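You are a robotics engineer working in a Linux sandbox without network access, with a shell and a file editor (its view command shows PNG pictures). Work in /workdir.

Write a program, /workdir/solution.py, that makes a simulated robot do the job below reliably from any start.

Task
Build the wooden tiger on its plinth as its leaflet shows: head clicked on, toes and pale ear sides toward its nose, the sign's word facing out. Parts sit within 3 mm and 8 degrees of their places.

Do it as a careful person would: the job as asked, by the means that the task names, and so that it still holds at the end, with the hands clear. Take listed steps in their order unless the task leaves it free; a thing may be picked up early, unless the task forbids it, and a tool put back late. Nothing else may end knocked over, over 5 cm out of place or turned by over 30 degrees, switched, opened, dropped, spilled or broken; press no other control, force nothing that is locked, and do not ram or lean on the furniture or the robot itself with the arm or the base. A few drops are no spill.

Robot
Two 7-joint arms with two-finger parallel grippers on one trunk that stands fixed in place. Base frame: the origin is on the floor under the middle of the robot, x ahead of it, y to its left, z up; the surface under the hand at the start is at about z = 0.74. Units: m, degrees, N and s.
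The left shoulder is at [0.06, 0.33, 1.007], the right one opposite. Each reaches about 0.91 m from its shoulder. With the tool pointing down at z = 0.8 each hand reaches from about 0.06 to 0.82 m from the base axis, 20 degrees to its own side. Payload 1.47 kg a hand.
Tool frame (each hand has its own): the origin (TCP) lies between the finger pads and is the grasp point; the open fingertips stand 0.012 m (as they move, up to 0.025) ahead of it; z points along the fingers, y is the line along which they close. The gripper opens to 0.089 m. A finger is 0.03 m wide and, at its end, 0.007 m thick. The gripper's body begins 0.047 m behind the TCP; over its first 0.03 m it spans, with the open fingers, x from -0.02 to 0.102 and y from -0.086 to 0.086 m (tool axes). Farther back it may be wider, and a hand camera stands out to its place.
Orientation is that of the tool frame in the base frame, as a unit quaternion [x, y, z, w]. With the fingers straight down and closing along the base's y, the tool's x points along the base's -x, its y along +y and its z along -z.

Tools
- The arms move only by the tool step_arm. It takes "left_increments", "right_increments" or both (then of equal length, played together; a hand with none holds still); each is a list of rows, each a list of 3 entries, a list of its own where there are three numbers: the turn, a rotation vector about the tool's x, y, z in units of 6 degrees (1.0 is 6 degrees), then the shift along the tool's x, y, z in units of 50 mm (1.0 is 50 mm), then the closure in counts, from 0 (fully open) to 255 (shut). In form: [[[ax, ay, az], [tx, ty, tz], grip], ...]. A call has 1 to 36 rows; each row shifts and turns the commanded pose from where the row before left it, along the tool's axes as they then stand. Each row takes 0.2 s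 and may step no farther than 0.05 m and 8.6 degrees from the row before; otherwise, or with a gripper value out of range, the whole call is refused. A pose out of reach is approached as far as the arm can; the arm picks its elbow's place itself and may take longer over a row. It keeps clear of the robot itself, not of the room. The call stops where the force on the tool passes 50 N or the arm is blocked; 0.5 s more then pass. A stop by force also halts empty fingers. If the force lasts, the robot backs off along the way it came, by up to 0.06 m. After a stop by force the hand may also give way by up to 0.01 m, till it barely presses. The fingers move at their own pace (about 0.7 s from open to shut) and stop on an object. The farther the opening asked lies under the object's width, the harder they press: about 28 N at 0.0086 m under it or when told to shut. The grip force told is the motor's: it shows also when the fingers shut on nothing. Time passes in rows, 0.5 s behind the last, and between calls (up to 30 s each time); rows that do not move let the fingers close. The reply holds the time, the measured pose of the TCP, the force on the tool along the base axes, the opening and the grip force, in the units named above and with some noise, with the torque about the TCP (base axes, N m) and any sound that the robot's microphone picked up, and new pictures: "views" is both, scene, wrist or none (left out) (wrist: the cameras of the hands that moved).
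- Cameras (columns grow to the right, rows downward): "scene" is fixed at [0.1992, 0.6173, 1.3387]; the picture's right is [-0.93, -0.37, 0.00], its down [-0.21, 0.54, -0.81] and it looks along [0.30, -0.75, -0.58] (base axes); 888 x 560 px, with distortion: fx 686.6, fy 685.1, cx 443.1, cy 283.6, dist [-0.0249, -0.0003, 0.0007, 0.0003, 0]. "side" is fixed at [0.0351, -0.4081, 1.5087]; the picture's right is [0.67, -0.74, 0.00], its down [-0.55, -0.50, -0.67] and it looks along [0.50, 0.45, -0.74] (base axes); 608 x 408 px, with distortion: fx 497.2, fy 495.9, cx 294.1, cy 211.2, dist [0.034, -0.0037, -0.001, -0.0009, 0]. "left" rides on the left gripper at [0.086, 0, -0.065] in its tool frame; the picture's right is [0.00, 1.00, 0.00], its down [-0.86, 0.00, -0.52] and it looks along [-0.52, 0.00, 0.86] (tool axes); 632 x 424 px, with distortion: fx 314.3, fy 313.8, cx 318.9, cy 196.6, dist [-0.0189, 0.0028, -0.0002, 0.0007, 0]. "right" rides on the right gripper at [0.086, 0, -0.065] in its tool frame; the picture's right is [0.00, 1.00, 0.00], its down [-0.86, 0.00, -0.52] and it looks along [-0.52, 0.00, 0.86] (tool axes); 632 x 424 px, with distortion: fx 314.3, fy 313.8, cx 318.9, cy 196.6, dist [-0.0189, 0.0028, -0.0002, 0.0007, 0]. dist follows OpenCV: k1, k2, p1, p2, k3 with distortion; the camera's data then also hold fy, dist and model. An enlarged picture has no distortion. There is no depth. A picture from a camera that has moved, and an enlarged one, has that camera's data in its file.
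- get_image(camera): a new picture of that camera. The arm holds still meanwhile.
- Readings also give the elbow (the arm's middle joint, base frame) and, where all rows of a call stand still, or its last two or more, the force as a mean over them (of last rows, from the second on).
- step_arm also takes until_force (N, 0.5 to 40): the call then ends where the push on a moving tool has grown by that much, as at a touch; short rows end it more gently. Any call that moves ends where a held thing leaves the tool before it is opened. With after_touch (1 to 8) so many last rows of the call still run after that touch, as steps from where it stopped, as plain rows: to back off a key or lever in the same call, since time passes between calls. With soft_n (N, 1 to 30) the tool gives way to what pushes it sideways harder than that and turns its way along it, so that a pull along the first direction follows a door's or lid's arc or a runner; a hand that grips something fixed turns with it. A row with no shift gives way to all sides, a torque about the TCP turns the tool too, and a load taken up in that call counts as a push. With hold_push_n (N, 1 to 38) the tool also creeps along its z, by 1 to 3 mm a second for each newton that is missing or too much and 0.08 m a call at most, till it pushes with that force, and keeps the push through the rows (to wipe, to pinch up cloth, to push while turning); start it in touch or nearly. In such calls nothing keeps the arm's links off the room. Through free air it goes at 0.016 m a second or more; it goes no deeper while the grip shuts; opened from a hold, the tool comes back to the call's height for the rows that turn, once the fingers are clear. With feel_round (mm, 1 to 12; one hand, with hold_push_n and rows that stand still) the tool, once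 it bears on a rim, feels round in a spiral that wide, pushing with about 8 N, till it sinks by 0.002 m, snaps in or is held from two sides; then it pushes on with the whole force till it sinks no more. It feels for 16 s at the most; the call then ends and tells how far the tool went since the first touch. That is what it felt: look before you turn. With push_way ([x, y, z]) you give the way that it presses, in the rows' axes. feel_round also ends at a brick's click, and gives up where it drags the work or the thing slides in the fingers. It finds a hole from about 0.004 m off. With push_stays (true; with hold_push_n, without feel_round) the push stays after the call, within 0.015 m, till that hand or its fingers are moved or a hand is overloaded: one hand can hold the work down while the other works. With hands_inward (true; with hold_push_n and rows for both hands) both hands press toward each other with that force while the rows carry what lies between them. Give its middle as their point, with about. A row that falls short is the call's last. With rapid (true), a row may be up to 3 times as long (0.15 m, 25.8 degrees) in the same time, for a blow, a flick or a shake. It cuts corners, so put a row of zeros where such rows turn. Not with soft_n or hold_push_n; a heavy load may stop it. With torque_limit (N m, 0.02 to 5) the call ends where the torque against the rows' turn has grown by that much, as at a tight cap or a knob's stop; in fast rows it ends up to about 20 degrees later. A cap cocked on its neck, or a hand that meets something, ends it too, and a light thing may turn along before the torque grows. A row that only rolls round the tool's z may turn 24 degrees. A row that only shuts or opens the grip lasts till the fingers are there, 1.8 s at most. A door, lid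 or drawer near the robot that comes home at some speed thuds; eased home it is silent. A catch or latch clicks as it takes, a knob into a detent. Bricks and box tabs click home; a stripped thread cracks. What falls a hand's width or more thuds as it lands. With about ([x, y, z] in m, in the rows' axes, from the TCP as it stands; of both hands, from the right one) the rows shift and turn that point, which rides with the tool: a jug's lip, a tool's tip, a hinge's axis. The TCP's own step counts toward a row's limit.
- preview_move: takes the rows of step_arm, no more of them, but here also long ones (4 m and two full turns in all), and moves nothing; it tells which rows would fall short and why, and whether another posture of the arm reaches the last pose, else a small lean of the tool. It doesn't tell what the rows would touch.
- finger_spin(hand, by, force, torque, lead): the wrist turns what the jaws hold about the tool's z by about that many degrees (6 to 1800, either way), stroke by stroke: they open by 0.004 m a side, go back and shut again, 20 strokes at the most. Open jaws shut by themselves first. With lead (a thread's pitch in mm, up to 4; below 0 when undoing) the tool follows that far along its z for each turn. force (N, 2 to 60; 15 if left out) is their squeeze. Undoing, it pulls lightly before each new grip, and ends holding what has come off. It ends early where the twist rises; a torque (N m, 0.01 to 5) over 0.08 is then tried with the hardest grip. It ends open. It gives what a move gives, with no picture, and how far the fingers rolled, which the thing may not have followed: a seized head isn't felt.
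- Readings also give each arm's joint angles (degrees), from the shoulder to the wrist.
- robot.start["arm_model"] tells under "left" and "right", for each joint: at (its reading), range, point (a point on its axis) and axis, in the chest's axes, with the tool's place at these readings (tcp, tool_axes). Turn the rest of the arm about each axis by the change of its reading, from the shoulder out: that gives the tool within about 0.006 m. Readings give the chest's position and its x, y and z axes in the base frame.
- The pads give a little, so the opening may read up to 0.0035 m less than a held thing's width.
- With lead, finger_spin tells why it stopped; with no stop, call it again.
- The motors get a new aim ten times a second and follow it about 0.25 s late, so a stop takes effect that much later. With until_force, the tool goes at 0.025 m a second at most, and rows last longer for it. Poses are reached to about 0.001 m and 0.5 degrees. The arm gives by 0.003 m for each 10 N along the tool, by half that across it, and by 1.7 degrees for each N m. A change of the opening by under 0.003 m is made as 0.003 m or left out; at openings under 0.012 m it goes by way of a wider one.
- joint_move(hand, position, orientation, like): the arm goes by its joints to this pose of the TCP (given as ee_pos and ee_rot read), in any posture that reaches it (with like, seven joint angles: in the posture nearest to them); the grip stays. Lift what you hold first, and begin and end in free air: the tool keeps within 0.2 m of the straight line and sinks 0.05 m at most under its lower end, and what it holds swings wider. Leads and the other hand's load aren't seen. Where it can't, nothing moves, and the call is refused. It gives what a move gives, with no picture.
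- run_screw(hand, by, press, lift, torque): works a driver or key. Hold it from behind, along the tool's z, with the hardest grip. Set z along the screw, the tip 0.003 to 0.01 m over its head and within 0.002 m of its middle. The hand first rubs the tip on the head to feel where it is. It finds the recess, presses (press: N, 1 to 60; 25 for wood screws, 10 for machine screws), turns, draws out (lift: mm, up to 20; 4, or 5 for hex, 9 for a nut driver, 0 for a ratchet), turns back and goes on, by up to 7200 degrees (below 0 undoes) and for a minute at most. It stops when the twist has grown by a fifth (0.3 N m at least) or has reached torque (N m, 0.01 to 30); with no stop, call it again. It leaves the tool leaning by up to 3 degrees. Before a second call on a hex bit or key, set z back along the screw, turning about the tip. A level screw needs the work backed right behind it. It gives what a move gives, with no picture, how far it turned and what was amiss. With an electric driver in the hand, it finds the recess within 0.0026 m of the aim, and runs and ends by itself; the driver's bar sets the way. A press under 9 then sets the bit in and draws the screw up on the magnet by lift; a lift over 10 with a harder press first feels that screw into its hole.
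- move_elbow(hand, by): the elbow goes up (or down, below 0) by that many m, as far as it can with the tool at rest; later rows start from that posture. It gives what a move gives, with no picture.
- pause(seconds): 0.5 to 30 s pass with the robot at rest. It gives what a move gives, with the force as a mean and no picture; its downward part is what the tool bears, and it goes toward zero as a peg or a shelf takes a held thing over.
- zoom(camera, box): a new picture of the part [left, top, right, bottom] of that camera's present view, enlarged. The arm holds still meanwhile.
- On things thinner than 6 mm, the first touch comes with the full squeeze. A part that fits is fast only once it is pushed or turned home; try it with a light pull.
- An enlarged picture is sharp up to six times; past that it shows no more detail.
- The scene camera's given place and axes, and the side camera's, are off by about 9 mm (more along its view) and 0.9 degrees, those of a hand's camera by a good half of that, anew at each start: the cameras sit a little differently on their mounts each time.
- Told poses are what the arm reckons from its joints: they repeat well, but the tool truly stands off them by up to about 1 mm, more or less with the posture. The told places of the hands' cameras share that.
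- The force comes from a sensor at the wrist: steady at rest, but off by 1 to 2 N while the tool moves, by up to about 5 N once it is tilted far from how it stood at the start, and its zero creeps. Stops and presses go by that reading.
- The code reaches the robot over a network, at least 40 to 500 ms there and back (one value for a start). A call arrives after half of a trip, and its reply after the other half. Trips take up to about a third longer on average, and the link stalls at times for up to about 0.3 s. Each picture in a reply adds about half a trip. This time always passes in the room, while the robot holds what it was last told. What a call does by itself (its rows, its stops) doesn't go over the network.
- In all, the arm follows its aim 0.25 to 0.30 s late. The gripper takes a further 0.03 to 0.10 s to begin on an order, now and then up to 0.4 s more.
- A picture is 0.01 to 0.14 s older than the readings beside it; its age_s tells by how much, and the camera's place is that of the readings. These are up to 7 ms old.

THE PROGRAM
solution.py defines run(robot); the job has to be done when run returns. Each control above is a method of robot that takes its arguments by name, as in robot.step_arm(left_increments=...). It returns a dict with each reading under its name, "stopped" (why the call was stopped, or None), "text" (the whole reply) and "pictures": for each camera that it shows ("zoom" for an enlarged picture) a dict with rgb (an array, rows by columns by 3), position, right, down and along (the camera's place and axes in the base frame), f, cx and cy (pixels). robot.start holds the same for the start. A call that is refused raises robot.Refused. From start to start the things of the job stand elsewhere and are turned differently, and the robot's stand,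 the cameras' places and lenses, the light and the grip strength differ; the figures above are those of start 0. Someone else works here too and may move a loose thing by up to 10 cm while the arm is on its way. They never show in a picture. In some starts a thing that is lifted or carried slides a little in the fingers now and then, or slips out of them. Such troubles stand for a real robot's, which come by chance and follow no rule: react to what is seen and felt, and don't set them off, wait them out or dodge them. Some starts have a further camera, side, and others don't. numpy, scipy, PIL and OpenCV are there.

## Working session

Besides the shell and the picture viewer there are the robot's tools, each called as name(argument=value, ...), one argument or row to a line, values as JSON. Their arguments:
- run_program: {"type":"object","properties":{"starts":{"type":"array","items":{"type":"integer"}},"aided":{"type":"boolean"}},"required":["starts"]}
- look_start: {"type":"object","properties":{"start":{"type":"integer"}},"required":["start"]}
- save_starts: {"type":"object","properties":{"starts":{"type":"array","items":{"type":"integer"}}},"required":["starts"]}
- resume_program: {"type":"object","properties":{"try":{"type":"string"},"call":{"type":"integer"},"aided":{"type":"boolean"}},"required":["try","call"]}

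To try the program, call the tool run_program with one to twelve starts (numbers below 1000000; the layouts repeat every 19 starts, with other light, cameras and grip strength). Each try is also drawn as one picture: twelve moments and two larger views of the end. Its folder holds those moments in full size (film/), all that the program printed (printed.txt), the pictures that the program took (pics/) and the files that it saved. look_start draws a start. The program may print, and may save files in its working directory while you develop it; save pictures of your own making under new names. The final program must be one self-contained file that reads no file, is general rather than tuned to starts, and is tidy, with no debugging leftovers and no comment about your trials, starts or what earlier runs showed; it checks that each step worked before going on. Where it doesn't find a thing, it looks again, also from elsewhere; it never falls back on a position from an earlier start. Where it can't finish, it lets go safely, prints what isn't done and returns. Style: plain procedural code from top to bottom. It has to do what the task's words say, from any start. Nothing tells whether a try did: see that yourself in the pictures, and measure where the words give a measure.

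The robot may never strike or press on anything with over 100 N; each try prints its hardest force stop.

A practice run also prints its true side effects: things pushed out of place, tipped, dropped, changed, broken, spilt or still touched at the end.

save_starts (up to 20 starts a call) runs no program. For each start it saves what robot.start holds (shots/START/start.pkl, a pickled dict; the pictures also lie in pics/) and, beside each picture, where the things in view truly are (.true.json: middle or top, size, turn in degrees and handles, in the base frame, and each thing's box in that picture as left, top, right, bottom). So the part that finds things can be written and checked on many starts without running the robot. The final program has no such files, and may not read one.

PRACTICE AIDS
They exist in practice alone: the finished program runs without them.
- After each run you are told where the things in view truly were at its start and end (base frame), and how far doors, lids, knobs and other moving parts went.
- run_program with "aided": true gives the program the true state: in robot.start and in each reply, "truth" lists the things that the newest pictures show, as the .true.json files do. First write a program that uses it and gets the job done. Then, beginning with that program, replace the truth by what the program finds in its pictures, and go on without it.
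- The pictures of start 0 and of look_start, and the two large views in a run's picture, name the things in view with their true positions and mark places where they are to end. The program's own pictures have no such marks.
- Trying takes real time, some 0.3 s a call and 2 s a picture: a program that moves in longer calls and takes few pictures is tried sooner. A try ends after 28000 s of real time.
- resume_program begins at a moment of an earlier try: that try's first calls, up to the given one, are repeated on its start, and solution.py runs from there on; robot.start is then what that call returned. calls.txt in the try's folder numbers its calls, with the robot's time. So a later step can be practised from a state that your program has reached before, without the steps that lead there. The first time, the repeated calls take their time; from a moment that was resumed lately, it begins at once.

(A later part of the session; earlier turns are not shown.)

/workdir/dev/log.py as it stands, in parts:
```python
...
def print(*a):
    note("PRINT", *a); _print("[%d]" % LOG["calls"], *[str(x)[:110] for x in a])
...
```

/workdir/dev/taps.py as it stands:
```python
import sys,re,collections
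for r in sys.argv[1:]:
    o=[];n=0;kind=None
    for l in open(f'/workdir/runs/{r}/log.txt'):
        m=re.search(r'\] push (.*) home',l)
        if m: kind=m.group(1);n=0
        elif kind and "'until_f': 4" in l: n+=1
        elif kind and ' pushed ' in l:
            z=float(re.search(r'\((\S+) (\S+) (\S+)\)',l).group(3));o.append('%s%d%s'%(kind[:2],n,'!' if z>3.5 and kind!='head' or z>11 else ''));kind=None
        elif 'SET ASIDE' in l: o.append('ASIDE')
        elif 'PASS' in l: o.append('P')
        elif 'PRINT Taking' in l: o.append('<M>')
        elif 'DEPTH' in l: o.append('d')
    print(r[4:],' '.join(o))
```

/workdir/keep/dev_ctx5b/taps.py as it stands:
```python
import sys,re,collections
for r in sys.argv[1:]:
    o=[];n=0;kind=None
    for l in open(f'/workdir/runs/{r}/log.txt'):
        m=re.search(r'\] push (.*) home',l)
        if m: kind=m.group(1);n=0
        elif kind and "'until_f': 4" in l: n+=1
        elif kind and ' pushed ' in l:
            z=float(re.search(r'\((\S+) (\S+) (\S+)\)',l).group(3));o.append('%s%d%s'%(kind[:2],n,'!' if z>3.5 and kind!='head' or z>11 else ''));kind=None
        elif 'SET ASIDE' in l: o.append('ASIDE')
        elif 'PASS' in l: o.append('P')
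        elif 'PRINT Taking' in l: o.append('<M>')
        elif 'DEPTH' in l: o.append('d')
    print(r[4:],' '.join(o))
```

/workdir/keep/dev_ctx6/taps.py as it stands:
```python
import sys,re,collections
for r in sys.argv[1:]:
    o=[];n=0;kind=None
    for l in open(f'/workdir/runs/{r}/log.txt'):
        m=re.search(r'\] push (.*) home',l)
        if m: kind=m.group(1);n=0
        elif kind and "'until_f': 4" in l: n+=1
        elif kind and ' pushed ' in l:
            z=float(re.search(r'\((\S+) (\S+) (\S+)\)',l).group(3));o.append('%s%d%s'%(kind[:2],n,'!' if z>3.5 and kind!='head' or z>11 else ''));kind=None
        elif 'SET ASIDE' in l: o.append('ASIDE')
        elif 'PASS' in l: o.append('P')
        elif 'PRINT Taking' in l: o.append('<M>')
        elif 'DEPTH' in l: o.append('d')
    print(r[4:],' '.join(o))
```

run_program(
  starts=[100,101,102,103,104,105,106,107],
  aided=false,
)

```text
start 100: the program ran to its end; ended at 745 s after 408 calls; force stops 0; side effects: none; picture: runs/022_start100/film.png
truly, at the start (base frame, m): tiger plinth middle [0.422, 0.146, 0.751], turned -89.0 degrees; front leg middle [0.267, -0.003, 0.774], turned 178.0 degrees; front leg middle [0.293, 0.398, 0.774], turned -124.0 degrees; hind leg middle [0.389, 0.353, 0.774], turned -69.0 degrees; hind leg middle [0.293, 0.265, 0.774], turned -165.0 degrees; tiger body middle [0.494, 0.349, 0.779], turned 107.0 degrees; neck ruff middle [0.543, 0.157, 0.747], turned -2.0 degrees; tiger ear middle [0.477, -0.09, 0.763], turned -120.0 degrees; tiger ear middle [0.452, -0.133, 0.763], turned -120.0 degrees; tiger tail middle [0.546, 0.027, 0.747], turned 6.0 degrees; name sign middle [0.404, -0.111, 0.761], turned -120.0 degrees; tiger head middle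 [0.286, 0.165, 0.763], turned -99.0 degrees; parts stand middle [0.428, -0.125, 0.748], turned -120.0 degrees; tiger leaflet middle [0.699, 0.208, 0.873], turned -89.0 degrees; long rose stem middle [0.505, -0.289, 0.832], turned -90.0 degrees; short rose stem middle [0.445, -0.29, 0.812], turned -90.0 degrees
truly, at the end (base frame, m): tiger plinth middle [0.422, 0.147, 0.751], turned -89.0 degrees; front leg middle [0.454, 0.204, 0.788], turned -89.0 degrees; front leg middle [0.42, 0.203, 0.788], turned -89.0 degrees; hind leg middle [0.455, 0.107, 0.788], turned -89.0 degrees; hind leg middle [0.421, 0.106, 0.788], turned -89.0 degrees; tiger body middle [0.438, 0.148, 0.851], turned -89.0 degrees; neck ruff middle [0.437, 0.196, 0.871], turned 149.0 degrees; tiger ear middle [0.422, 0.192, 0.931], turned -90.0 degrees; tiger ear middle [0.453, 0.192, 0.931], turned -89.0 degrees; tiger tail middle [0.439, 0.082, 0.896], turned -89.0 degrees; name sign middle [0.383, 0.146, 0.771], turned -89.0 degrees; tiger head middle [0.437, 0.203, 0.902], turned -90.0 degrees; leaf sprig middle [0.385, -0.35, 0.795], turned -90.0 degrees; moss block middle [0.285, -0.54, 0.758], turned -90.0 degrees; leaf sprig middle [0.325, -0.29, 0.795], turned -90.0 degrees; short rose stem middle [0.445, -0.35, 0.812], turned -90.0 degrees
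[408] The tiger is built.
built 11 calls 408 cpu 117 MB 355

start 101: the program ran to its end; ended at 681 s after 414 calls; force stops 0; side effects: none; picture: runs/022_start101/film.png
truly, at the start (base frame, m): tiger plinth middle [0.488, 0.037, 0.751], turned 0.0 degrees; front leg middle [0.276, 0.328, 0.774], turned 129.0 degrees; front leg middle [0.405, 0.335, 0.774], turned 162.0 degrees; hind leg middle [0.461, 0.212, 0.774], turned -39.0 degrees; hind leg middle [0.284, 0.262, 0.774], turned 14.0 degrees; tiger body middle [0.579, 0.337, 0.779], turned -170.0 degrees; neck ruff middle [0.33, 0.118, 0.747], turned -30.0 degrees; tiger ear middle [0.525, -0.123, 0.763], turned -77.0 degrees; tiger ear middle [0.536, -0.172, 0.763], turned -77.0 degrees; tiger tail middle [0.34, -0.009, 0.748], turned -151.0 degrees; name sign middle [0.486, -0.189, 0.761], turned -77.0 degrees; tiger head middle [0.346, -0.228, 0.763], turned 146.0 degrees; parts stand middle [0.513, -0.182, 0.748], turned -77.0 degrees; long rose stem middle [0.505, -0.338, 0.832], turned -90.0 degrees; tiger leaflet middle [0.72, 0.021, 0.873], turned -91.0 degrees; short rose stem middle [0.445, -0.34, 0.812], turned -90.0 degrees
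truly, at the end (base frame, m): tiger plinth middle [0.488, 0.037, 0.751], turned 0.0 degrees; front leg middle [0.433, 0.035, 0.788], turned 0.0 degrees; front leg middle [0.433, 0.069, 0.788], turned 0.0 degrees; hind leg middle [0.53, 0.069, 0.788], turned -1.0 degrees; hind leg middle [0.53, 0.035, 0.788], turned 0.0 degrees; tiger body middle [0.489, 0.051, 0.851], turned 0.0 degrees; neck ruff middle [0.441, 0.051, 0.871], turned -158.0 degrees; tiger ear middle [0.445, 0.067, 0.931], turned 0.0 degrees; tiger ear middle [0.445, 0.037, 0.931], turned 1.0 degrees; tiger tail middle [0.555, 0.051, 0.896], turned 0.0 degrees; name sign middle [0.487, -0.002, 0.771], turned 0.0 degrees; tiger head middle [0.434, 0.052, 0.902], turned 0.0 degrees; leaf sprig middle [0.385, -0.4, 0.795], turned -90.0 degrees; leaf sprig middle [0.325, -0.34, 0.795], turned -90.0 degrees; short rose stem middle [0.445, -0.4, 0.812], turned -90.0 degrees; leaf sprig middle [0.385, -0.34, 0.795], turned -90.0 degrees
truly, parts that move: light switch rocker turns from -7 (shut) to 7 (open) degrees: 7 at the start, 7 to 7 on the way, 7 at the end
[414] The tiger is built.
built 11 calls 414 cpu 96 MB 357

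start 102: the program ran to its end; ended at 779 s after 431 calls; force stops 0; side effects: none; picture: runs/022_start102/film.png
truly, at the start (base frame, m): tiger plinth middle [0.368, -0.071, 0.751], turned 86.0 degrees; front leg middle [0.443, 0.078, 0.774], turned 16.0 degrees; front leg middle [0.524, 0.128, 0.774], turned -147.0 degrees; hind leg middle [0.382, 0.252, 0.774], turned 6.0 degrees; hind leg middle [0.373, 0.138, 0.774], turned 162.0 degrees; tiger body middle [0.558, 0.254, 0.779], turned 152.0 degrees; neck ruff middle [0.348, -0.27, 0.747], turned 95.0 degrees; tiger ear middle [0.525, -0.113, 0.763], turned -80.0 degrees; tiger ear middle [0.534, -0.162, 0.763], turned -80.0 degrees; tiger tail middle [0.52, -0.27, 0.747], turned -85.0 degrees; name sign middle [0.483, -0.176, 0.761], turned -80.0 degrees; tiger head middle [0.493, -0.01, 0.763], turned -122.0 degrees; long rose stem middle [0.556, -0.388, 0.832], turned -90.0 degrees; short rose stem middle [0.495, -0.39, 0.812], turned -90.0 degrees; leaf sprig middle [0.435, -0.39, 0.795], turned -90.0 degrees; leaf sprig middle [0.375, -0.39, 0.795], turned -90.0 degrees
truly, at the end (base frame, m): tiger plinth middle [0.368, -0.071, 0.751], turned 86.0 degrees; front leg middle [0.332, -0.124, 0.788], turned 86.0 degrees; front leg middle [0.367, -0.126, 0.788], turned 86.0 degrees; hind leg middle [0.374, -0.03, 0.788], turned 86.0 degrees; hind leg middle [0.34, -0.027, 0.788], turned 86.0 degrees; tiger body middle [0.354, -0.069, 0.851], turned 86.0 degrees; neck ruff middle [0.351, -0.118, 0.871], turned 146.0 degrees; tiger ear middle [0.366, -0.114, 0.931], turned 87.0 degrees; tiger ear middle [0.335, -0.112, 0.931], turned 86.0 degrees; tiger tail middle [0.359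, -0.005, 0.896], turned 86.0 degrees; name sign middle [0.408, -0.073, 0.771], turned 86.0 degrees; tiger head middle [0.35, -0.124, 0.902], turned 86.0 degrees; leaf sprig middle [0.375, -0.39, 0.795], turned -90.0 degrees; leaf sprig middle [0.435, -0.45, 0.795], turned -90.0 degrees; leaf sprig middle [0.435, -0.39, 0.795], turned -90.0 degrees; short rose stem middle [0.495, -0.45, 0.812], turned -90.0 degrees
truly, parts that move: light switch rocker turns from -7 (shut) to 7 (open) degrees: 7 at the start, 7 to 7 on the way, 7 at the end
[431] The tiger is built.
built 11 calls 431 cpu 105 MB 356

start 103: the program ran to its end; ended at 735 s after 470 calls; force stops 0; side effects: none; picture: runs/022_start103/film.png
truly, at the start (base frame, m): tiger plinth middle [0.412, 0.13, 0.751], turned -84.0 degrees; front leg middle [0.37, 0.293, 0.774], turned 72.0 degrees; front leg middle [0.34, 0.407, 0.774], turned 169.0 degrees; hind leg middle [0.52, 0.086, 0.774], turned -136.0 degrees; hind leg middle [0.282, 0.102, 0.774], turned 136.0 degrees; tiger body middle [0.457, 0.374, 0.779], turned 1.0 degrees; neck ruff middle [0.326, -0.038, 0.747], turned 171.0 degrees; tiger ear middle [0.537, -0.092, 0.763], turned -102.0 degrees; tiger ear middle [0.527, -0.141, 0.763], turned -102.0 degrees; tiger tail middle [0.23, -0.027, 0.747], turned 129.0 degrees; name sign middle [0.474, -0.134, 0.761], turned -102.0 degrees; tiger head middle [0.304, -0.147, 0.763], turned -178.0 degrees; long rose stem middle [0.505, -0.288, 0.832], turned -90.0 degrees; short rose stem middle [0.445, -0.29, 0.812], turned -90.0 degrees; leaf sprig middle [0.385, -0.29, 0.795], turned -90.0 degrees; long rose stem middle [0.506, -0.348, 0.832], turned -90.0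 degrees
truly, at the end (base frame, m): tiger plinth middle [0.412, 0.13, 0.751], turned -84.0 degrees; front leg middle [0.439, 0.188, 0.788], turned -84.0 degrees; front leg middle [0.405, 0.185, 0.788], turned -84.0 degrees; hind leg middle [0.449, 0.092, 0.788], turned -84.0 degrees; hind leg middle [0.414, 0.089, 0.788], turned -84.0 degrees; tiger body middle [0.428, 0.131, 0.851], turned -84.0 degrees; neck ruff middle [0.424, 0.179, 0.871], turned 104.0 degrees; tiger ear middle [0.409, 0.173, 0.931], turned -84.0 degrees; tiger ear middle [0.439, 0.177, 0.931], turned -84.0 degrees; tiger tail middle [0.435, 0.067, 0.896], turned -85.0 degrees; name sign middle [0.373, 0.126, 0.771], turned -84.0 degrees; tiger head middle [0.422, 0.186, 0.902], turned -83.0 degrees; leaf sprig middle [0.385, -0.35, 0.795], turned -90.0 degrees; moss block middle [0.285, -0.54, 0.758], turned -90.0 degrees; leaf sprig middle [0.325, -0.29, 0.795], turned -90.0 degrees; short rose stem middle [0.445, -0.35, 0.812], turned -90.0 degrees
[212] Taking stock, since the ruff is not where it was.
[470] The tiger is built.
built 11 calls 470 cpu 119 MB 355

start 104: the program ran to its end; ended at 614 s after 402 calls; force stops 0; side effects: none; picture: runs/022_start104/film.png
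truly, at the start (base frame, m): tiger plinth middle [0.438, 0.012, 0.751], turned -90.0 degrees; front leg middle [0.393, 0.175, 0.774], turned -105.0 degrees; front leg middle [0.333, 0.005, 0.774], turned -83.0 degrees; hind leg middle [0.3, 0.235, 0.774], turned -1.0 degrees; hind leg middle [0.54, 0.035, 0.774], turned -143.0 degrees; tiger body middle [0.482, 0.256, 0.779], turned -6.0 degrees; neck ruff middle [0.623, -0.203, 0.747], turned -86.0 degrees; tiger ear middle [0.521, -0.156, 0.763], turned -82.0 degrees; tiger ear middle [0.527, -0.206, 0.763], turned -82.0 degrees; tiger tail middle [0.548, -0.054, 0.748], turned -18.0 degrees; name sign middle [0.475, -0.218, 0.761], turned -82.0 degrees; tiger head middle [0.32, -0.088, 0.763], turned -76.0 degrees; parts stand middle [0.503, -0.214, 0.748], turned -82.0 degrees; long rose stem middle [0.556, -0.388, 0.832], turned -90.0 degrees; leaf sprig middle [0.435, -0.39, 0.795], turned -90.0 degrees; short rose stem middle [0.495, -0.39, 0.812], turned -90.0 degrees
truly, at the end (base frame, m): tiger plinth middle [0.439, 0.013, 0.751], turned -90.0 degrees; front leg middle [0.436, 0.069, 0.788], turned -90.0 degrees; front leg middle [0.471, 0.069, 0.788], turned -90.0 degrees; hind leg middle [0.437, -0.028, 0.788], turned -90.0 degrees; hind leg middle [0.471, -0.028, 0.788], turned -90.0 degrees; tiger body middle [0.454, 0.014, 0.851], turned -90.0 degrees; neck ruff middle [0.455, 0.063, 0.871], turned -11.0 degrees; tiger ear middle [0.438, 0.058, 0.931], turned -89.0 degrees; tiger ear middle [0.469, 0.058, 0.931], turned -89.0 degrees; tiger tail middle [0.455, -0.052, 0.896], turned -90.0 degrees; name sign middle [0.399, 0.012, 0.771], turned -89.0 degrees; tiger head middle [0.454, 0.069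, 0.902], turned -90.0 degrees; leaf sprig middle [0.375, -0.39, 0.795], turned -90.0 degrees; leaf sprig middle [0.435, -0.45, 0.795], turned -90.0 degrees; leaf sprig middle [0.435, -0.39, 0.795], turned -90.0 degrees; short rose stem middle [0.495, -0.45, 0.812], turned -90.0 degrees
truly, parts that move: light switch rocker turns from -7 (shut) to 7 (open) degrees: 7 at the start, 7 to 7 on the way, 7 at the end
[402] The tiger is built.
built 11 calls 402 cpu 96 MB 358

start 105: the program ran to its end; ended at 997 s after 564 calls; force stops 0; side effects: none; picture: runs/022_start105/film.png
truly, at the start (base frame, m): tiger plinth middle [0.531, 0.007, 0.751], turned 117.0 degrees; front leg middle [0.414, 0.25, 0.774], turned 123.0 degrees; front leg middle [0.34, -0.077, 0.774], turned 149.0 degrees; hind leg middle [0.36, 0.19, 0.774], turned -8.0 degrees; hind leg middle [0.332, 0.036, 0.774], turned 3.0 degrees; tiger body middle [0.54, 0.213, 0.779], turned 89.0 degrees; neck ruff middle [0.374, -0.179, 0.747], turned -23.0 degrees; tiger ear middle [0.537, -0.153, 0.763], turned -89.0 degrees; tiger ear middle [0.538, -0.203, 0.763], turned -89.0 degrees; tiger tail middle [0.642, -0.239, 0.747], turned -149.0 degrees; name sign middle [0.485, -0.209, 0.761], turned -89.0 degrees; tiger head middle [0.375, -0.273, 0.763], turned -38.0 degrees; long rose stem middle [0.556, -0.388, 0.832], turned -90.0 degrees; leaf sprig middle [0.435, -0.39, 0.795], turned -90.0 degrees; leaf sprig middle [0.375, -0.39, 0.795], turned -90.0 degrees; short rose stem middle [0.495, -0.39, 0.812], turned -90.0 degrees
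truly, at the end (base frame, m): tiger plinth middle [0.531, 0.007, 0.751], turned 117.0 degrees; front leg middle [0.56, -0.042, 0.788], turned 117.0 degrees; front leg middle [0.528, -0.058, 0.788], turned 117.0 degrees; hind leg middle [0.515, 0.044, 0.788], turned 118.0 degrees; hind leg middle [0.484, 0.028, 0.788], turned 117.0 degrees; tiger body middle [0.518, -0.001, 0.851], turned 118.0 degrees; neck ruff middle [0.54, -0.043, 0.871], turned 57.0 degrees; tiger ear middle [0.525, -0.047, 0.931], turned 119.0 degrees; tiger ear middle [0.552, -0.033, 0.931], turned 119.0 degrees; tiger tail middle [0.488, 0.056, 0.896], turned 118.0 degrees; name sign middle [0.567, 0.026, 0.771], turned 117.0 degrees; tiger head middle [0.544, -0.05, 0.902], turned 118.0 degrees; leaf sprig middle [0.375, -0.39, 0.795], turned -90.0 degrees; leaf sprig middle [0.435, -0.45, 0.795], turned -90.0 degrees; leaf sprig middle [0.435, -0.39, 0.795], turned -90.0 degrees; short rose stem middle [0.495, -0.45, 0.812], turned -90.0 degrees
truly, parts that move: light switch rocker turns from -7 (shut) to 7 (open) degrees: 7 at the start, 7 to 7 on the way, 7 at the end
[165] Taking stock, since the body is not where it was.
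[564] The tiger is built.
built 11 calls 564 cpu 131 MB 359

start 106: the program ran to its end; ended at 763 s after 393 calls; force stops 0; side effects: none; picture: runs/022_start106/film.png
truly, at the start (base frame, m): tiger plinth middle [0.477, 0.067, 0.751], turned -159.0 degrees; front leg middle [0.368, 0.2, 0.774], turned 67.0 degrees; front leg middle [0.376, 0.288, 0.774], turned 61.0 degrees; hind leg middle [0.319, 0.172, 0.774], turned 89.0 degrees; hind leg middle [0.267, 0.325, 0.774], turned -50.0 degrees; tiger body middle [0.492, 0.296, 0.779], turned -57.0 degrees; neck ruff middle [0.28, 0.052, 0.747], turned -30.0 degrees; tiger ear middle [0.468, -0.085, 0.763], turned -89.0 degrees; tiger ear middle [0.469, -0.135, 0.763], turned -89.0 degrees; tiger tail middle [0.558, -0.153, 0.747], turned -130.0 degrees; name sign middle [0.416, -0.142, 0.761], turned -89.0 degrees; tiger head middle [0.282, -0.048, 0.763], turned 16.0 degrees; parts stand middle [0.444, -0.141, 0.748], turned -89.0 degrees; long rose stem middle [0.505, -0.338, 0.832], turned -90.0 degrees; short rose stem middle [0.445, -0.34, 0.812], turned -90.0 degrees; leaf sprig middle [0.385, -0.34, 0.795], turned -90.0 degrees
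truly, at the end (base frame, m): tiger plinth middle [0.477, 0.068, 0.751], turned -159.0 degrees; front leg middle [0.541, 0.058, 0.788], turned -158.0 degrees; front leg middle [0.529, 0.09, 0.788], turned -159.0 degrees; hind leg middle [0.451, 0.023, 0.788], turned -159.0 degrees; hind leg middle [0.439, 0.055, 0.788], turned -159.0 degrees; tiger body middle [0.484, 0.054, 0.851], turned -159.0 degrees; neck ruff middle [0.529, 0.071, 0.871], turned 161.0 degrees; tiger ear middle [0.519, 0.084, 0.931], turned -159.0 degrees; tiger ear middle [0.53, 0.056, 0.931], turned -159.0 degrees; tiger tail middle [0.422, 0.03, 0.896], turned -159.0 degrees; name sign middle [0.462, 0.105, 0.771], turned -158.0 degrees; tiger head middle [0.535, 0.074, 0.902], turned -159.0 degrees; leaf sprig middle [0.385, -0.4, 0.795], turned -90.0 degrees; leaf sprig middle [0.325, -0.34, 0.795], turned -90.0 degrees; short rose stem middle [0.445, -0.4, 0.812], turned -90.0 degrees; leaf sprig middle [0.385, -0.34, 0.795], turned -90.0 degrees
[393] The tiger is built.
built 11 calls 393 cpu 96 MB 356

start 107: the program ran to its end; ended at 636 s after 408 calls; force stops 0; side effects: none; picture: runs/022_start107/film.png
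truly, at the start (base frame, m): tiger plinth middle [0.464, 0.014, 0.751], turned 121.0 degrees; front leg middle [0.295, 0.208, 0.774], turned 67.0 degrees; front leg middle [0.453, 0.168, 0.774], turned 171.0 degrees; hind leg middle [0.357, -0.156, 0.774], turned 32.0 degrees; hind leg middle [0.392, 0.188, 0.774], turned 39.0 degrees; tiger body middle [0.485, 0.274, 0.779], turned -75.0 degrees; neck ruff middle [0.295, 0.126, 0.747], turned 162.0 degrees; tiger ear middle [0.48, -0.145, 0.763], turned -82.0 degrees; tiger ear middle [0.487, -0.195, 0.763], turned -82.0 degrees; tiger tail middle [0.276, -0.2, 0.748], turned 118.0 degrees; name sign middle [0.435, -0.207, 0.761], turned -82.0 degrees; tiger head middle [0.272, -0.03, 0.763], turned 129.0 degrees; parts stand middle [0.463, -0.203, 0.748], turned -82.0 degrees; long rose stem middle [0.506, -0.388, 0.832], turned -90.0 degrees; short rose stem middle [0.445, -0.39, 0.812], turned -90.0 degrees; leaf sprig middle [0.385, -0.39, 0.795], turned -90.0 degrees
truly, at the end (base frame, m): tiger plinth middle [0.464, 0.014, 0.751], turned 121.0 degrees; front leg middle [0.495, -0.033, 0.788], turned 121.0 degrees; front leg middle [0.465, -0.051, 0.788], turned 120.0 degrees; hind leg middle [0.445, 0.051, 0.788], turned 121.0 degrees; hind leg middle [0.416, 0.033, 0.788], turned 120.0 degrees; tiger body middle [0.452, 0.006, 0.851], turned 121.0 degrees; neck ruff middle [0.477, -0.035, 0.871], turned -61.0 degrees; tiger ear middle [0.488, -0.024, 0.931], turned 121.0 degrees; tiger ear middle [0.462, -0.04, 0.931], turned 121.0 degrees; tiger tail middle [0.418, 0.061, 0.896], turned 121.0 degrees; name sign middle [0.498, 0.035, 0.771], turned 121.0 degrees; tiger head middle [0.48, -0.041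, 0.902], turned 121.0 degrees; leaf sprig middle [0.325, -0.39, 0.795], turned -90.0 degrees; leaf sprig middle [0.385, -0.45, 0.795], turned -90.0 degrees; leaf sprig middle [0.385, -0.39, 0.795], turned -90.0 degrees; short rose stem middle [0.445, -0.45, 0.812], turned -90.0 degrees
[408] The tiger is built.
built 11 calls 408 cpu 94 MB 357
```

```bash
cd /workdir; python dev/taps.py 022_start10{0,1,2,3,4,5,6,7}; grep -h -E "tight|DEPTH|REFUSED|STOP|NO VIEW|GONE|UNBUILT" runs/022_*/log.txt | cut -c1-150; grep -v "^\S* \S*     [lr] " runs/022_start105/log.txt | awk -F'[][ ]' '$2>=160 && $2<=330' | grep -v confirm | cut -c1-150
```

```text
start100 fr2 fr1 hi1 hi1 bo1 ru1 he1 ea1 ea1 P ta1 si2
start101 fr1 fr1 hi1 hi1 bo1 ru1 he1 ea1 ea1 P ta3 si3
start102 fr1 fr1 hi1 hi1 bo2 ru1 he1 ea1 ea1 P ASIDE P ta6 si1
start103 fr3 fr5 hi1 hi1 bo1 <M> ru1 he1 ea1 ea2 P ta3 si3
start104 fr1 fr1 hi1 hi1 bo2 ru2 he1 ea1 ea1 P ta1 si2
start105 fr1 fr1 hi1 hi2 <M> bo2 ru1 he1 ea1 ea5 P ta1 si7! si12
start106 fr1 fr2 hi1 hi1 bo2 ru1 he1 ea1 ea1 P ta1 si1
start107 fr1 fr1 hi1 hi1 bo2 ru1 he1 ea1 ea1 P ta1 si1
[237 399s]   tight way left 14
[87 183s]   tight way left 14
[238 371s]   confirm ruff None [71] GONE 0.00/530 0.00/325 
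[192 346s]   confirm body None [64] GONE 0.00/1115 0.00/1085 0.01/517 0.01/507 
[160 284s]   measure hind leg [52] (-0.4 -0.1 -0.0)(-0.2 0.2 0.0) 0.96 976 
[160 284s] MOUNTED 3 hind leg (0.1 0.4 -0.0)(0.3 0.1 0.0)
[160 284s]   plan body 0.4 cpu 1
[160 284s] take left body (-0 0 44) slant 0 cost 0.0
[163 289s]   measure body [53] (0.5 7.7 0.2)(0.1 -0.0 1.0) 0.04 1013 x19
[165 293s] PRINT Taking stock, since the body is not where it was.
[213 390s] search (465 218 763) r 70 [75, 76] True ['body 0.89', 'body 0.89'] [('body', '(456 235 779)', '(-0.01 -0.00 1.00)')]
[213 390s]   plan body 0.5 cpu 0
[213 390s] take left body (-0 0 49) slant 0 cost 0.2
[216 414s]   measure body [77] (0.2 0.3 0.7)(0.2 -0.0 -0.1) 0.91 1051 
[219 419s]   measure body [77, 78] (-0.1 -0.1 0.3)(-0.1 -0.1 -0.0) 0.86 1076 
[221 422s]   gap 55.9 of 56.0
[223 427s]   low way (0 7 13 13 14 14 14 14 22 39 55) off (0.1 0.3 -0.1)(0.2 0.2 0.1)
[225 429s]   in hand [79] (-0.2 -0.0 0.3)(0.1 -0.1 0.2) 0.90
[226 429s]   measure plinth [80] (-0.5 -2.1 2.2)(-0.2 -0.0 -0.1) 0.86 1567 
[230 434s]   in hand [81] (-0.0 -0.0 0.0)(0.0 -0.0 -0.1) 0.89
[231 434s]   measure plinth [82, 80] (0.6 -0.1 0.7)(-0.1 -0.1 0.1) 0.88 1564 
[231 434s] push body home (518.4 -2.3 861.4)
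[240 451s]   pushed body (-0.3 0.5 0.8)(-0.2 0.5 0.0)
[243 454s]   measure body [83] (-0.6 0.9 -0.2)(-0.1 0.1 0.2) 0.92 1043 
[243 454s] MOUNTED 4 body (1.1 0.1 -0.2)(0.1 0.1 0.2)
[243 454s]   plan ruff 0.7 cpu 1
[245 459s] take right ruff (-0 0 26) slant 0 cost 0.4
[249 464s]   measure ruff [84] (0.3 1.6 -1.4)(0.4 -0.2 -1.6) 0.97 629 
[252 469s]   measure ruff [84, 85] (-0.2 -0.4 -0.9)(-0.4 0.3 -0.4) 0.95 708 
[254 472s]   gap 47.3 of 48.8
[256 478s]   low way (0 -18 -19 -19 -2 15 15 25 46 69 93 103 122 128) off (0.0 0.3 -0.6)(-0.0 0.1 0.0)
[259 481s]   in hand [86] (0.2 -0.0 -0.7)(0.1 0.6 -0.2) 0.82
[260 481s]   measure body [87] (-0.1 0.8 -1.6)(0.2 0.2 -0.2) 0.94 1000 
[263 485s]   in hand [88] (0.0 0.0 -0.0)(0.0 0.0 -0.2) 0.84
[264 485s]   measure body [89, 87] (0.0 -0.2 -0.3)(0.0 0.1 0.0) 0.94 994 
[264 485s] push ruff home (539.6 -43.0 887.9)
[270 501s]   pushed ruff (-0.0 -0.0 1.4)(0.1 -0.0 -0.1)
[273 504s]   measure ruff [90] (-0.9 0.2 1.7)(0.1 0.1 -1.1) 1.00 606 
[273 504s] MOUNTED 5 ruff (0.6 0.7 1.7)(0.1 -0.2 -1.1)
[273 504s]   plan head 0.2 cpu 0
[273 504s] take right head (-0 0 38) slant 0 cost 0.0
[276 508s]   measure head [91] (1.7 -0.0 1.0)(-0.1 0.0 -0.0) 1.00 768 
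[279 512s]   measure head [91, 92] (-0.1 0.0 0.1)(-0.0 0.1 -0.0) 0.97 849 
[280 515s]   gap 55.9 of 56.0
[282 523s]   low way (0 -4 -4 -4 -4 -4 -4 -4 -4 -4 -4 -4 -4 -4 -4 -4 -4 -4 -4 -4 -4 -4 -4 -4 -3) off (-0.1 -0.3 -0.9)(-0.1 0.0 0.1)
[284 527s]   in hand [93] (0.2 0.1 0.1)(0.1 0.0 0.1) 0.90
[285 527s]   measure body [94] (-0.7 0.2 -0.0)(0.0 0.0 -0.2) 0.92 798 
[288 532s]   in hand [95] (-0.1 -0.0 0.1)(-0.0 -0.1 0.1) 0.91
[289 532s]   measure body [96, 94] (0.1 -0.0 0.1)(-0.1 0.1 0.0) 0.92 799 
[289 532s] push head home (539.2 -42.9 914.6)
[292 539s]   pushed head (-0.1 0.2 8.7)(0.2 -0.1 0.1)
[296 546s]   measure head [97] (0.9 0.4 4.7)(0.1 -0.1 0.2) 0.99 785 
[304 564s]   measure head [98] (1.6 0.7 -0.1)(-0.1 -0.0 0.4) 0.99 755 
[304 564s] MOUNTED 6 head (-0.1 -1.7 -0.1)(0.0 0.1 0.4)
[304 564s]   plan ear 0.8 cpu 1
[304 564s]   plan ear 1.0 cpu 1
[306 571s] take left ear (0 0 44) slant 2 cost 0.2
[311 580s]   measure ear [99] (3.5 -1.3 0.1)(-0.5 0.0 -0.2) 0.77 207 x19
[314 586s]   measure ear [99, 100] (-2.0 -0.3 3.2)(-1.3 0.0 -0.6) 0.85 266 
[316 589s]   gap 7.9 of 7.8
[318 594s]   low way (0 25 50 74 88 107 127 145 146) off (-0.9 1.1 -0.7)(-0.1 -0.0 -0.0)
[322 601s]   in hand [101] (0.0 0.3 -0.1)(0.6 2.0 1.1) 1.00
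[323 601s]   measure head [102] (0.4 -1.4 1.7)(0.1 -0.1 0.1) 0.98 655 
[327 606s]   in hand [103] (0.0 0.1 -0.0)(-0.0 0.0 -0.2) 0.98
[328 606s]   measure head [104, 102] (0.1 -0.1 0.3)(-0.0 -0.0 -0.0) 0.98 657 
[328 606s] push ear home (526.5 -46.1 959.0)
```

```bash
cd /workdir; awk -F'[][ ]' '$2>=430' runs/022_start105/log.txt | cut -c1-140
```

```text
[431 782s]   measure tail [123] (-0.3 -0.9 0.2)(-0.2 -0.2 -0.1) 0.96 434 
[431 782s] MOUNTED 9 tail (-0.7 0.7 0.2)(-0.1 0.3 -0.1)
[431 782s]   plan sign 3.1 cpu 4
[431 782s] take left sign (0 -4 40) slant 15 cost 0.4
[435 793s]   measure sign [124] (0.3 -2.3 0.7)(-0.1 -0.5 0.5) 0.66 873 x19
[438 800s]   measure sign [124, 125] (0.2 0.0 1.7)(-0.0 0.8 0.0) 0.80 963 
[440 803s]   gap 70.1 of 70.0
[442 812s]   low way (0 0 -0 -7 -7 -7 -7 -7 -7 -7 -7 -7 -7 -7 -7 -7 -7 -7 -7 -7 -7 -7 -7 -7 -7 -7 -7 -0 16) off (0.3 -1.0 1.4)(0.3 -0.1 0.0)
[446 819s]   in hand [126] (-0.3 0.0 0.4)(0.1 0.9 0.1) 0.96
[447 819s]   measure plinth [127] (0.5 -0.2 0.3)(0.2 0.5 0.1) 0.79 909 
[451 826s]   in hand [128] (0.0 0.0 0.0)(0.0 0.0 0.0) -1.00
[452 826s]   measure plinth [129, 127] (-0.0 -0.1 0.2)(-0.0 0.2 0.0) 0.80 887 
[452 826s] push sign home (570.8 26.5 795.4)
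[457 835s]     l {'until_f': 4} rel (0.3 0.8 4.2) F (1.0 -0.3 0.2) (0.01 0.10 -0.05) gap 0.0701 TOUCH 
[462 842s]     l {'until_f': 4} rel (-0.6 0.7 4.2) F (0.8 -0.2 0.2) (0.04 0.09 -0.04) gap 0.0701 TOUCH 
[467 849s]     l {'until_f': 4} rel (1.1 -0.6 5.5) F (1.1 -0.2 1.0) (-0.02 0.10 -0.04) gap 0.0701 TOUCH 
[470 854s]     l {'until_f': 4} rel (-0.4 0.3 4.7) F (0.7 0.3 0.8) (0.00 0.09 -0.04) gap 0.0701 TOUCH 
[475 861s]     l {'until_f': 4} rel (0.6 0.3 5.3) F (0.9 0.2 0.5) (-0.02 0.12 -0.04) gap 0.0701 TOUCH 
[480 868s]     l {'until_f': 4} rel (-0.6 -0.2 4.9) F (0.5 0.6 0.7) (0.01 0.06 -0.03) gap 0.0701 TOUCH 
[482 872s]     l {'until_f': 4} rel (0.7 0.7 5.0) F (0.8 -0.2 0.7) (-0.01 0.09 -0.04) gap 0.0701 TOUCH 
[482 872s]   pushed sign (0.7 0.7 5.0)(0.1 -0.2 0.0)
[488 881s]   in hand [130] (0.0 0.0 -0.0)(0.2 0.1 0.1) 0.97
[489 881s]   measure plinth [131] (-0.3 0.2 0.2)(-0.1 0.1 0.0) 0.81 931 
[493 889s]   in hand [132] (0.0 0.0 0.0)(0.0 0.0 0.0) -1.00
[494 889s]   measure plinth [133, 131] (-0.0 -0.0 0.0)(-0.0 0.0 0.0) 0.82 932 
[494 889s] push sign home (570.6 26.7 795.5)
[499 898s]     l {'until_f': 4} rel (0.4 -0.2 4.9) F (0.8 0.1 0.5) (-0.02 0.09 -0.03) gap 0.0701 TOUCH 
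[504 905s]     l {'until_f': 4} rel (-0.2 1.0 4.6) F (2.0 -0.2 -0.1) (-0.02 0.05 -0.07) gap 0.0701 TOUCH 
[509 913s]     l {'until_f': 4} rel (-0.4 1.1 4.4) F (1.8 0.2 0.1) (-0.05 0.09 -0.05) gap 0.0701 TOUCH 
[514 920s]     l {'until_f': 4} rel (-1.5 0.2 6.0) F (1.3 -0.2 1.1) (-0.03 0.08 -0.03) gap 0.0701 TOUCH 
[519 927s]     l {'until_f': 4} rel (-0.1 -0.6 5.5) F (0.9 0.3 0.8) (-0.03 0.05 -0.02) gap 0.0701 TOUCH 
[524 934s]     l {'until_f': 4} rel (-0.1 -2.2 6.2) F (0.8 -0.4 1.3) (0.01 0.05 -0.04) gap 0.0701 TOUCH 
[529 941s]     l {'until_f': 4} rel (-0.4 -1.2 5.8) F (0.7 0.6 0.8) (-0.03 0.07 -0.03) gap 0.0701 TOUCH 
[534 948s]     l {'until_f': 4} rel (1.5 -1.7 6.1) F (0.8 0.0 0.9) (-0.01 0.09 -0.05) gap 0.0701 TOUCH 
[539 954s]     l {'until_f': 4} rel (1.6 -0.0 5.7) F (0.7 0.5 0.6) (-0.01 0.09 -0.04) gap 0.0701 TOUCH 
[541 958s]     l {'until_f': 4} rel (1.2 -0.0 5.3) F (0.5 -0.2 1.2) (-0.04 0.07 -0.05) gap 0.0701 TOUCH 
[544 963s]     l {'until_f': 4} rel (1.1 0.7 5.1) F (0.4 -0.2 0.5) (-0.01 0.09 -0.06) gap 0.0701 TOUCH 
[549 972s]     l {'until_f': 4} rel (0.6 1.4 -2.0) F (-0.1 -1.1 1.0) (-0.08 0.08 -0.08) gap 0.0701 TOUCH 
[549 972s]   pushed sign (0.6 1.4 -2.0)(-0.2 -0.1 0.1)
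[555 983s]   measure sign [134] (0.3 1.2 -0.5)(0.6 -0.9 -0.3) 0.99 1184 
[555 983s] MOUNTED 10 sign (0.9 -0.8 -0.5)(-1.1 -0.1 -0.3)
[556 983s]   confirm sign 10 [135] (-0.1 -0.1 -0.3)(0.2 -0.2 -0.0) 1.00/1184 1.00/1184 
[558 987s]   confirm tail 9 [136] (-1.2 2.2 0.8)(-0.7 -0.9 0.2) 0.97/524 
[559 987s]   confirm ear 8 [137] (-1.9 -1.5 -0.5)(-0.0 -1.0 2.3) 0.89/203 0.58/307 
[560 987s]   confirm ear 7 [138] (-2.9 -0.0 -1.7)(-0.7 -1.0 1.3) 0.89/191 0.59/288 
[562 992s]   confirm head 6 [139] (-2.5 -0.5 1.0)(0.1 -1.3 -0.3) 0.97/458 
[564 997s] PRINT The tiger is built.
```

```bash
cd /workdir; cat > /tmp/t2.py <<'EOF'
import glob,re,collections
D={'front':7,'hind':7,'body':11,'ruff':27,'head':12.2,'ear':10,'tail':12,'sign':7}
out=collections.defaultdict(list)
for f in sorted(glob.glob('/workdir/runs/0[12]*/log.txt')):
    if int(f.split('/')[3][:3])<19: continue
    cur=None
    for l in open(f):
        m=re.search(r'\] push (\w+)',l)
        if m: cur=[m.group(1),f.split('/')[3][4:],[]]; continue
        if cur and 'pushed' in l:
            out[cur[0]].append(cur); cur=None; continue
        m=re.search(r"until_f': (\d+)} rel \((\S+) (\S+) (\S+)\)",l)
        if cur and m: cur[2].append((int(m.group(1)),float(m.group(4))))
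for k,v in out.items():
    print(k,len(v),collections.Counter(len(c[2]) for c in v).most_common())
    for c in v:
        if len(c[2])>=3: print('   ',c[1],' '.join(('%.1f'%(D[k]-h))+('*' if F>4 else '') for F,h in c[2]))
EOF
python /tmp/t2.py
```

```text
front 64 [(1, 52), (3, 4), (2, 4), (7, 3), (5, 1)]
    start27 0.0 -0.2 7.0
    start34 -0.9 -0.8 -0.7 -1.1 -0.4 -0.8 -0.9
    start32 0.2 -0.3 7.5
    start34 -0.8 -0.9 -0.3 -1.2 0.1 -0.8 -1.0
    start34 -0.6 -1.6 -1.3 -1.3 -1.4 -0.8 6.5
    start36 -0.8 -0.2 7.2
    start103 -0.3 0.4 7.5
    start103 0.1 -0.3 0.4 -0.1 7.0
hind 62 [(1, 47), (2, 8), (3, 5), (7, 1), (4, 1)]
    start31 -0.7 5.9 6.1*
    start37 -1.2 -1.7 6.4
    start21 0.4 -0.5 -0.2 -0.4 0.2 -0.4 7.4
    start22 -0.1 -0.7 6.6
    start24 -0.2 -0.6 6.4
    start30 0.3 0.1 -0.5 6.7
    start56 -0.2 -0.7 6.6
body 35 [(2, 16), (1, 8), (3, 7), (7, 4)]
    start29 -0.1 9.6 9.8*
    start34 -1.2 -0.3 -1.2 0.1 -1.3 -1.3 -1.3
    start34 -1.3 9.5 9.7*
    start37 3.1 2.9 2.6 2.9 2.8 2.9 3.2
    start22 -1.1 10.0 10.0*
    start23 -1.7 -1.7 -1.7 -2.0 -1.7 -1.3 -1.6
    start23 -1.2 9.3 9.8*
    start24 -0.1 9.9 10.1*
    start50 -0.4 0.5 -0.6 0.5 -0.7 -0.5 -0.6
    start50 -1.2 9.8 9.8*
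    start102 -0.3 9.4 9.8*
ruff 31 [(2, 20), (1, 9), (4, 1), (3, 1)]
    start35 -0.4 -1.0 25.7 25.9*
    start36 0.6 25.9 25.8*
head 31 [(1, 31)]
ear 62 [(1, 49), (2, 9), (5, 2), (7, 1), (6, 1)]
    start34 -0.4 -0.2 -0.3 -0.9 0.1 -0.5 9.8
    start25 1.3 1.7 1.6 1.1 11.7
    start46 -1.0 -0.6 -1.3 -1.6 9.3
    start105 -1.4 -1.1 -1.6 -1.8 8.8 8.9*
tail 30 [(1, 16), (3, 7), (2, 4), (5, 1), (4, 1), (6, 1)]
    start27 0.3 -0.6 0.9 0.0 11.6
    start31 0.1 -0.5 11.4
    start35 0.0 -0.2 11.8
    start20 1.2 0.0 11.9
    start25 -0.1 -0.2 12.1
    start24 1.9 0.5 12.5
    start46 0.6 0.0 11.9
    start101 -0.1 -0.4 10.7 10.8*
    start102 0.6 0.3 -0.6 0.4 0.2 11.6
    start103 1.1 0.0 12.3
sign 33 [(1, 13), (7, 5), (3, 4), (2, 4), (5, 3), (9, 1), (8, 1), (4, 1), (12, 1)]
    start27 1.4 0.3 1.1 0.5 7.9
    start31 -1.8 5.1 5.2*
    start33 0.1 0.1 0.7 -0.1 1.4 0.1 1.3
    start35 -2.1 -2.0 -1.9 -1.8 -2.6 -1.6 -2.7 4.6 5.4*
    start37 0.5 0.2 0.4 1.0 0.4 0.1 7.9
    start20 0.4 1.0 7.1
    start23 0.5 -0.4 7.4
    start25 1.0 0.5 0.4 0.3 0.3 0.2 1.1 8.3
    start34 1.1 0.8 0.4 0.6 1.4 0.5 8.4
    start24 2.5 2.6 2.3 2.7 2.3 2.5 2.5
    start36 0.2 -0.1 0.6 -0.2 7.8
    start56 0.2 0.1 0.1 0.1 8.2
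    start101 1.0 1.4 8.1
    start103 1.1 1.1 5.4 7.5*
    start105 2.8 2.8 1.5 2.3 1.7 2.1 2.0
    start105 2.1 2.4 2.6 1.0 1.5 0.8 1.2 0.9 1.3 1.7 1.9 9.0
```

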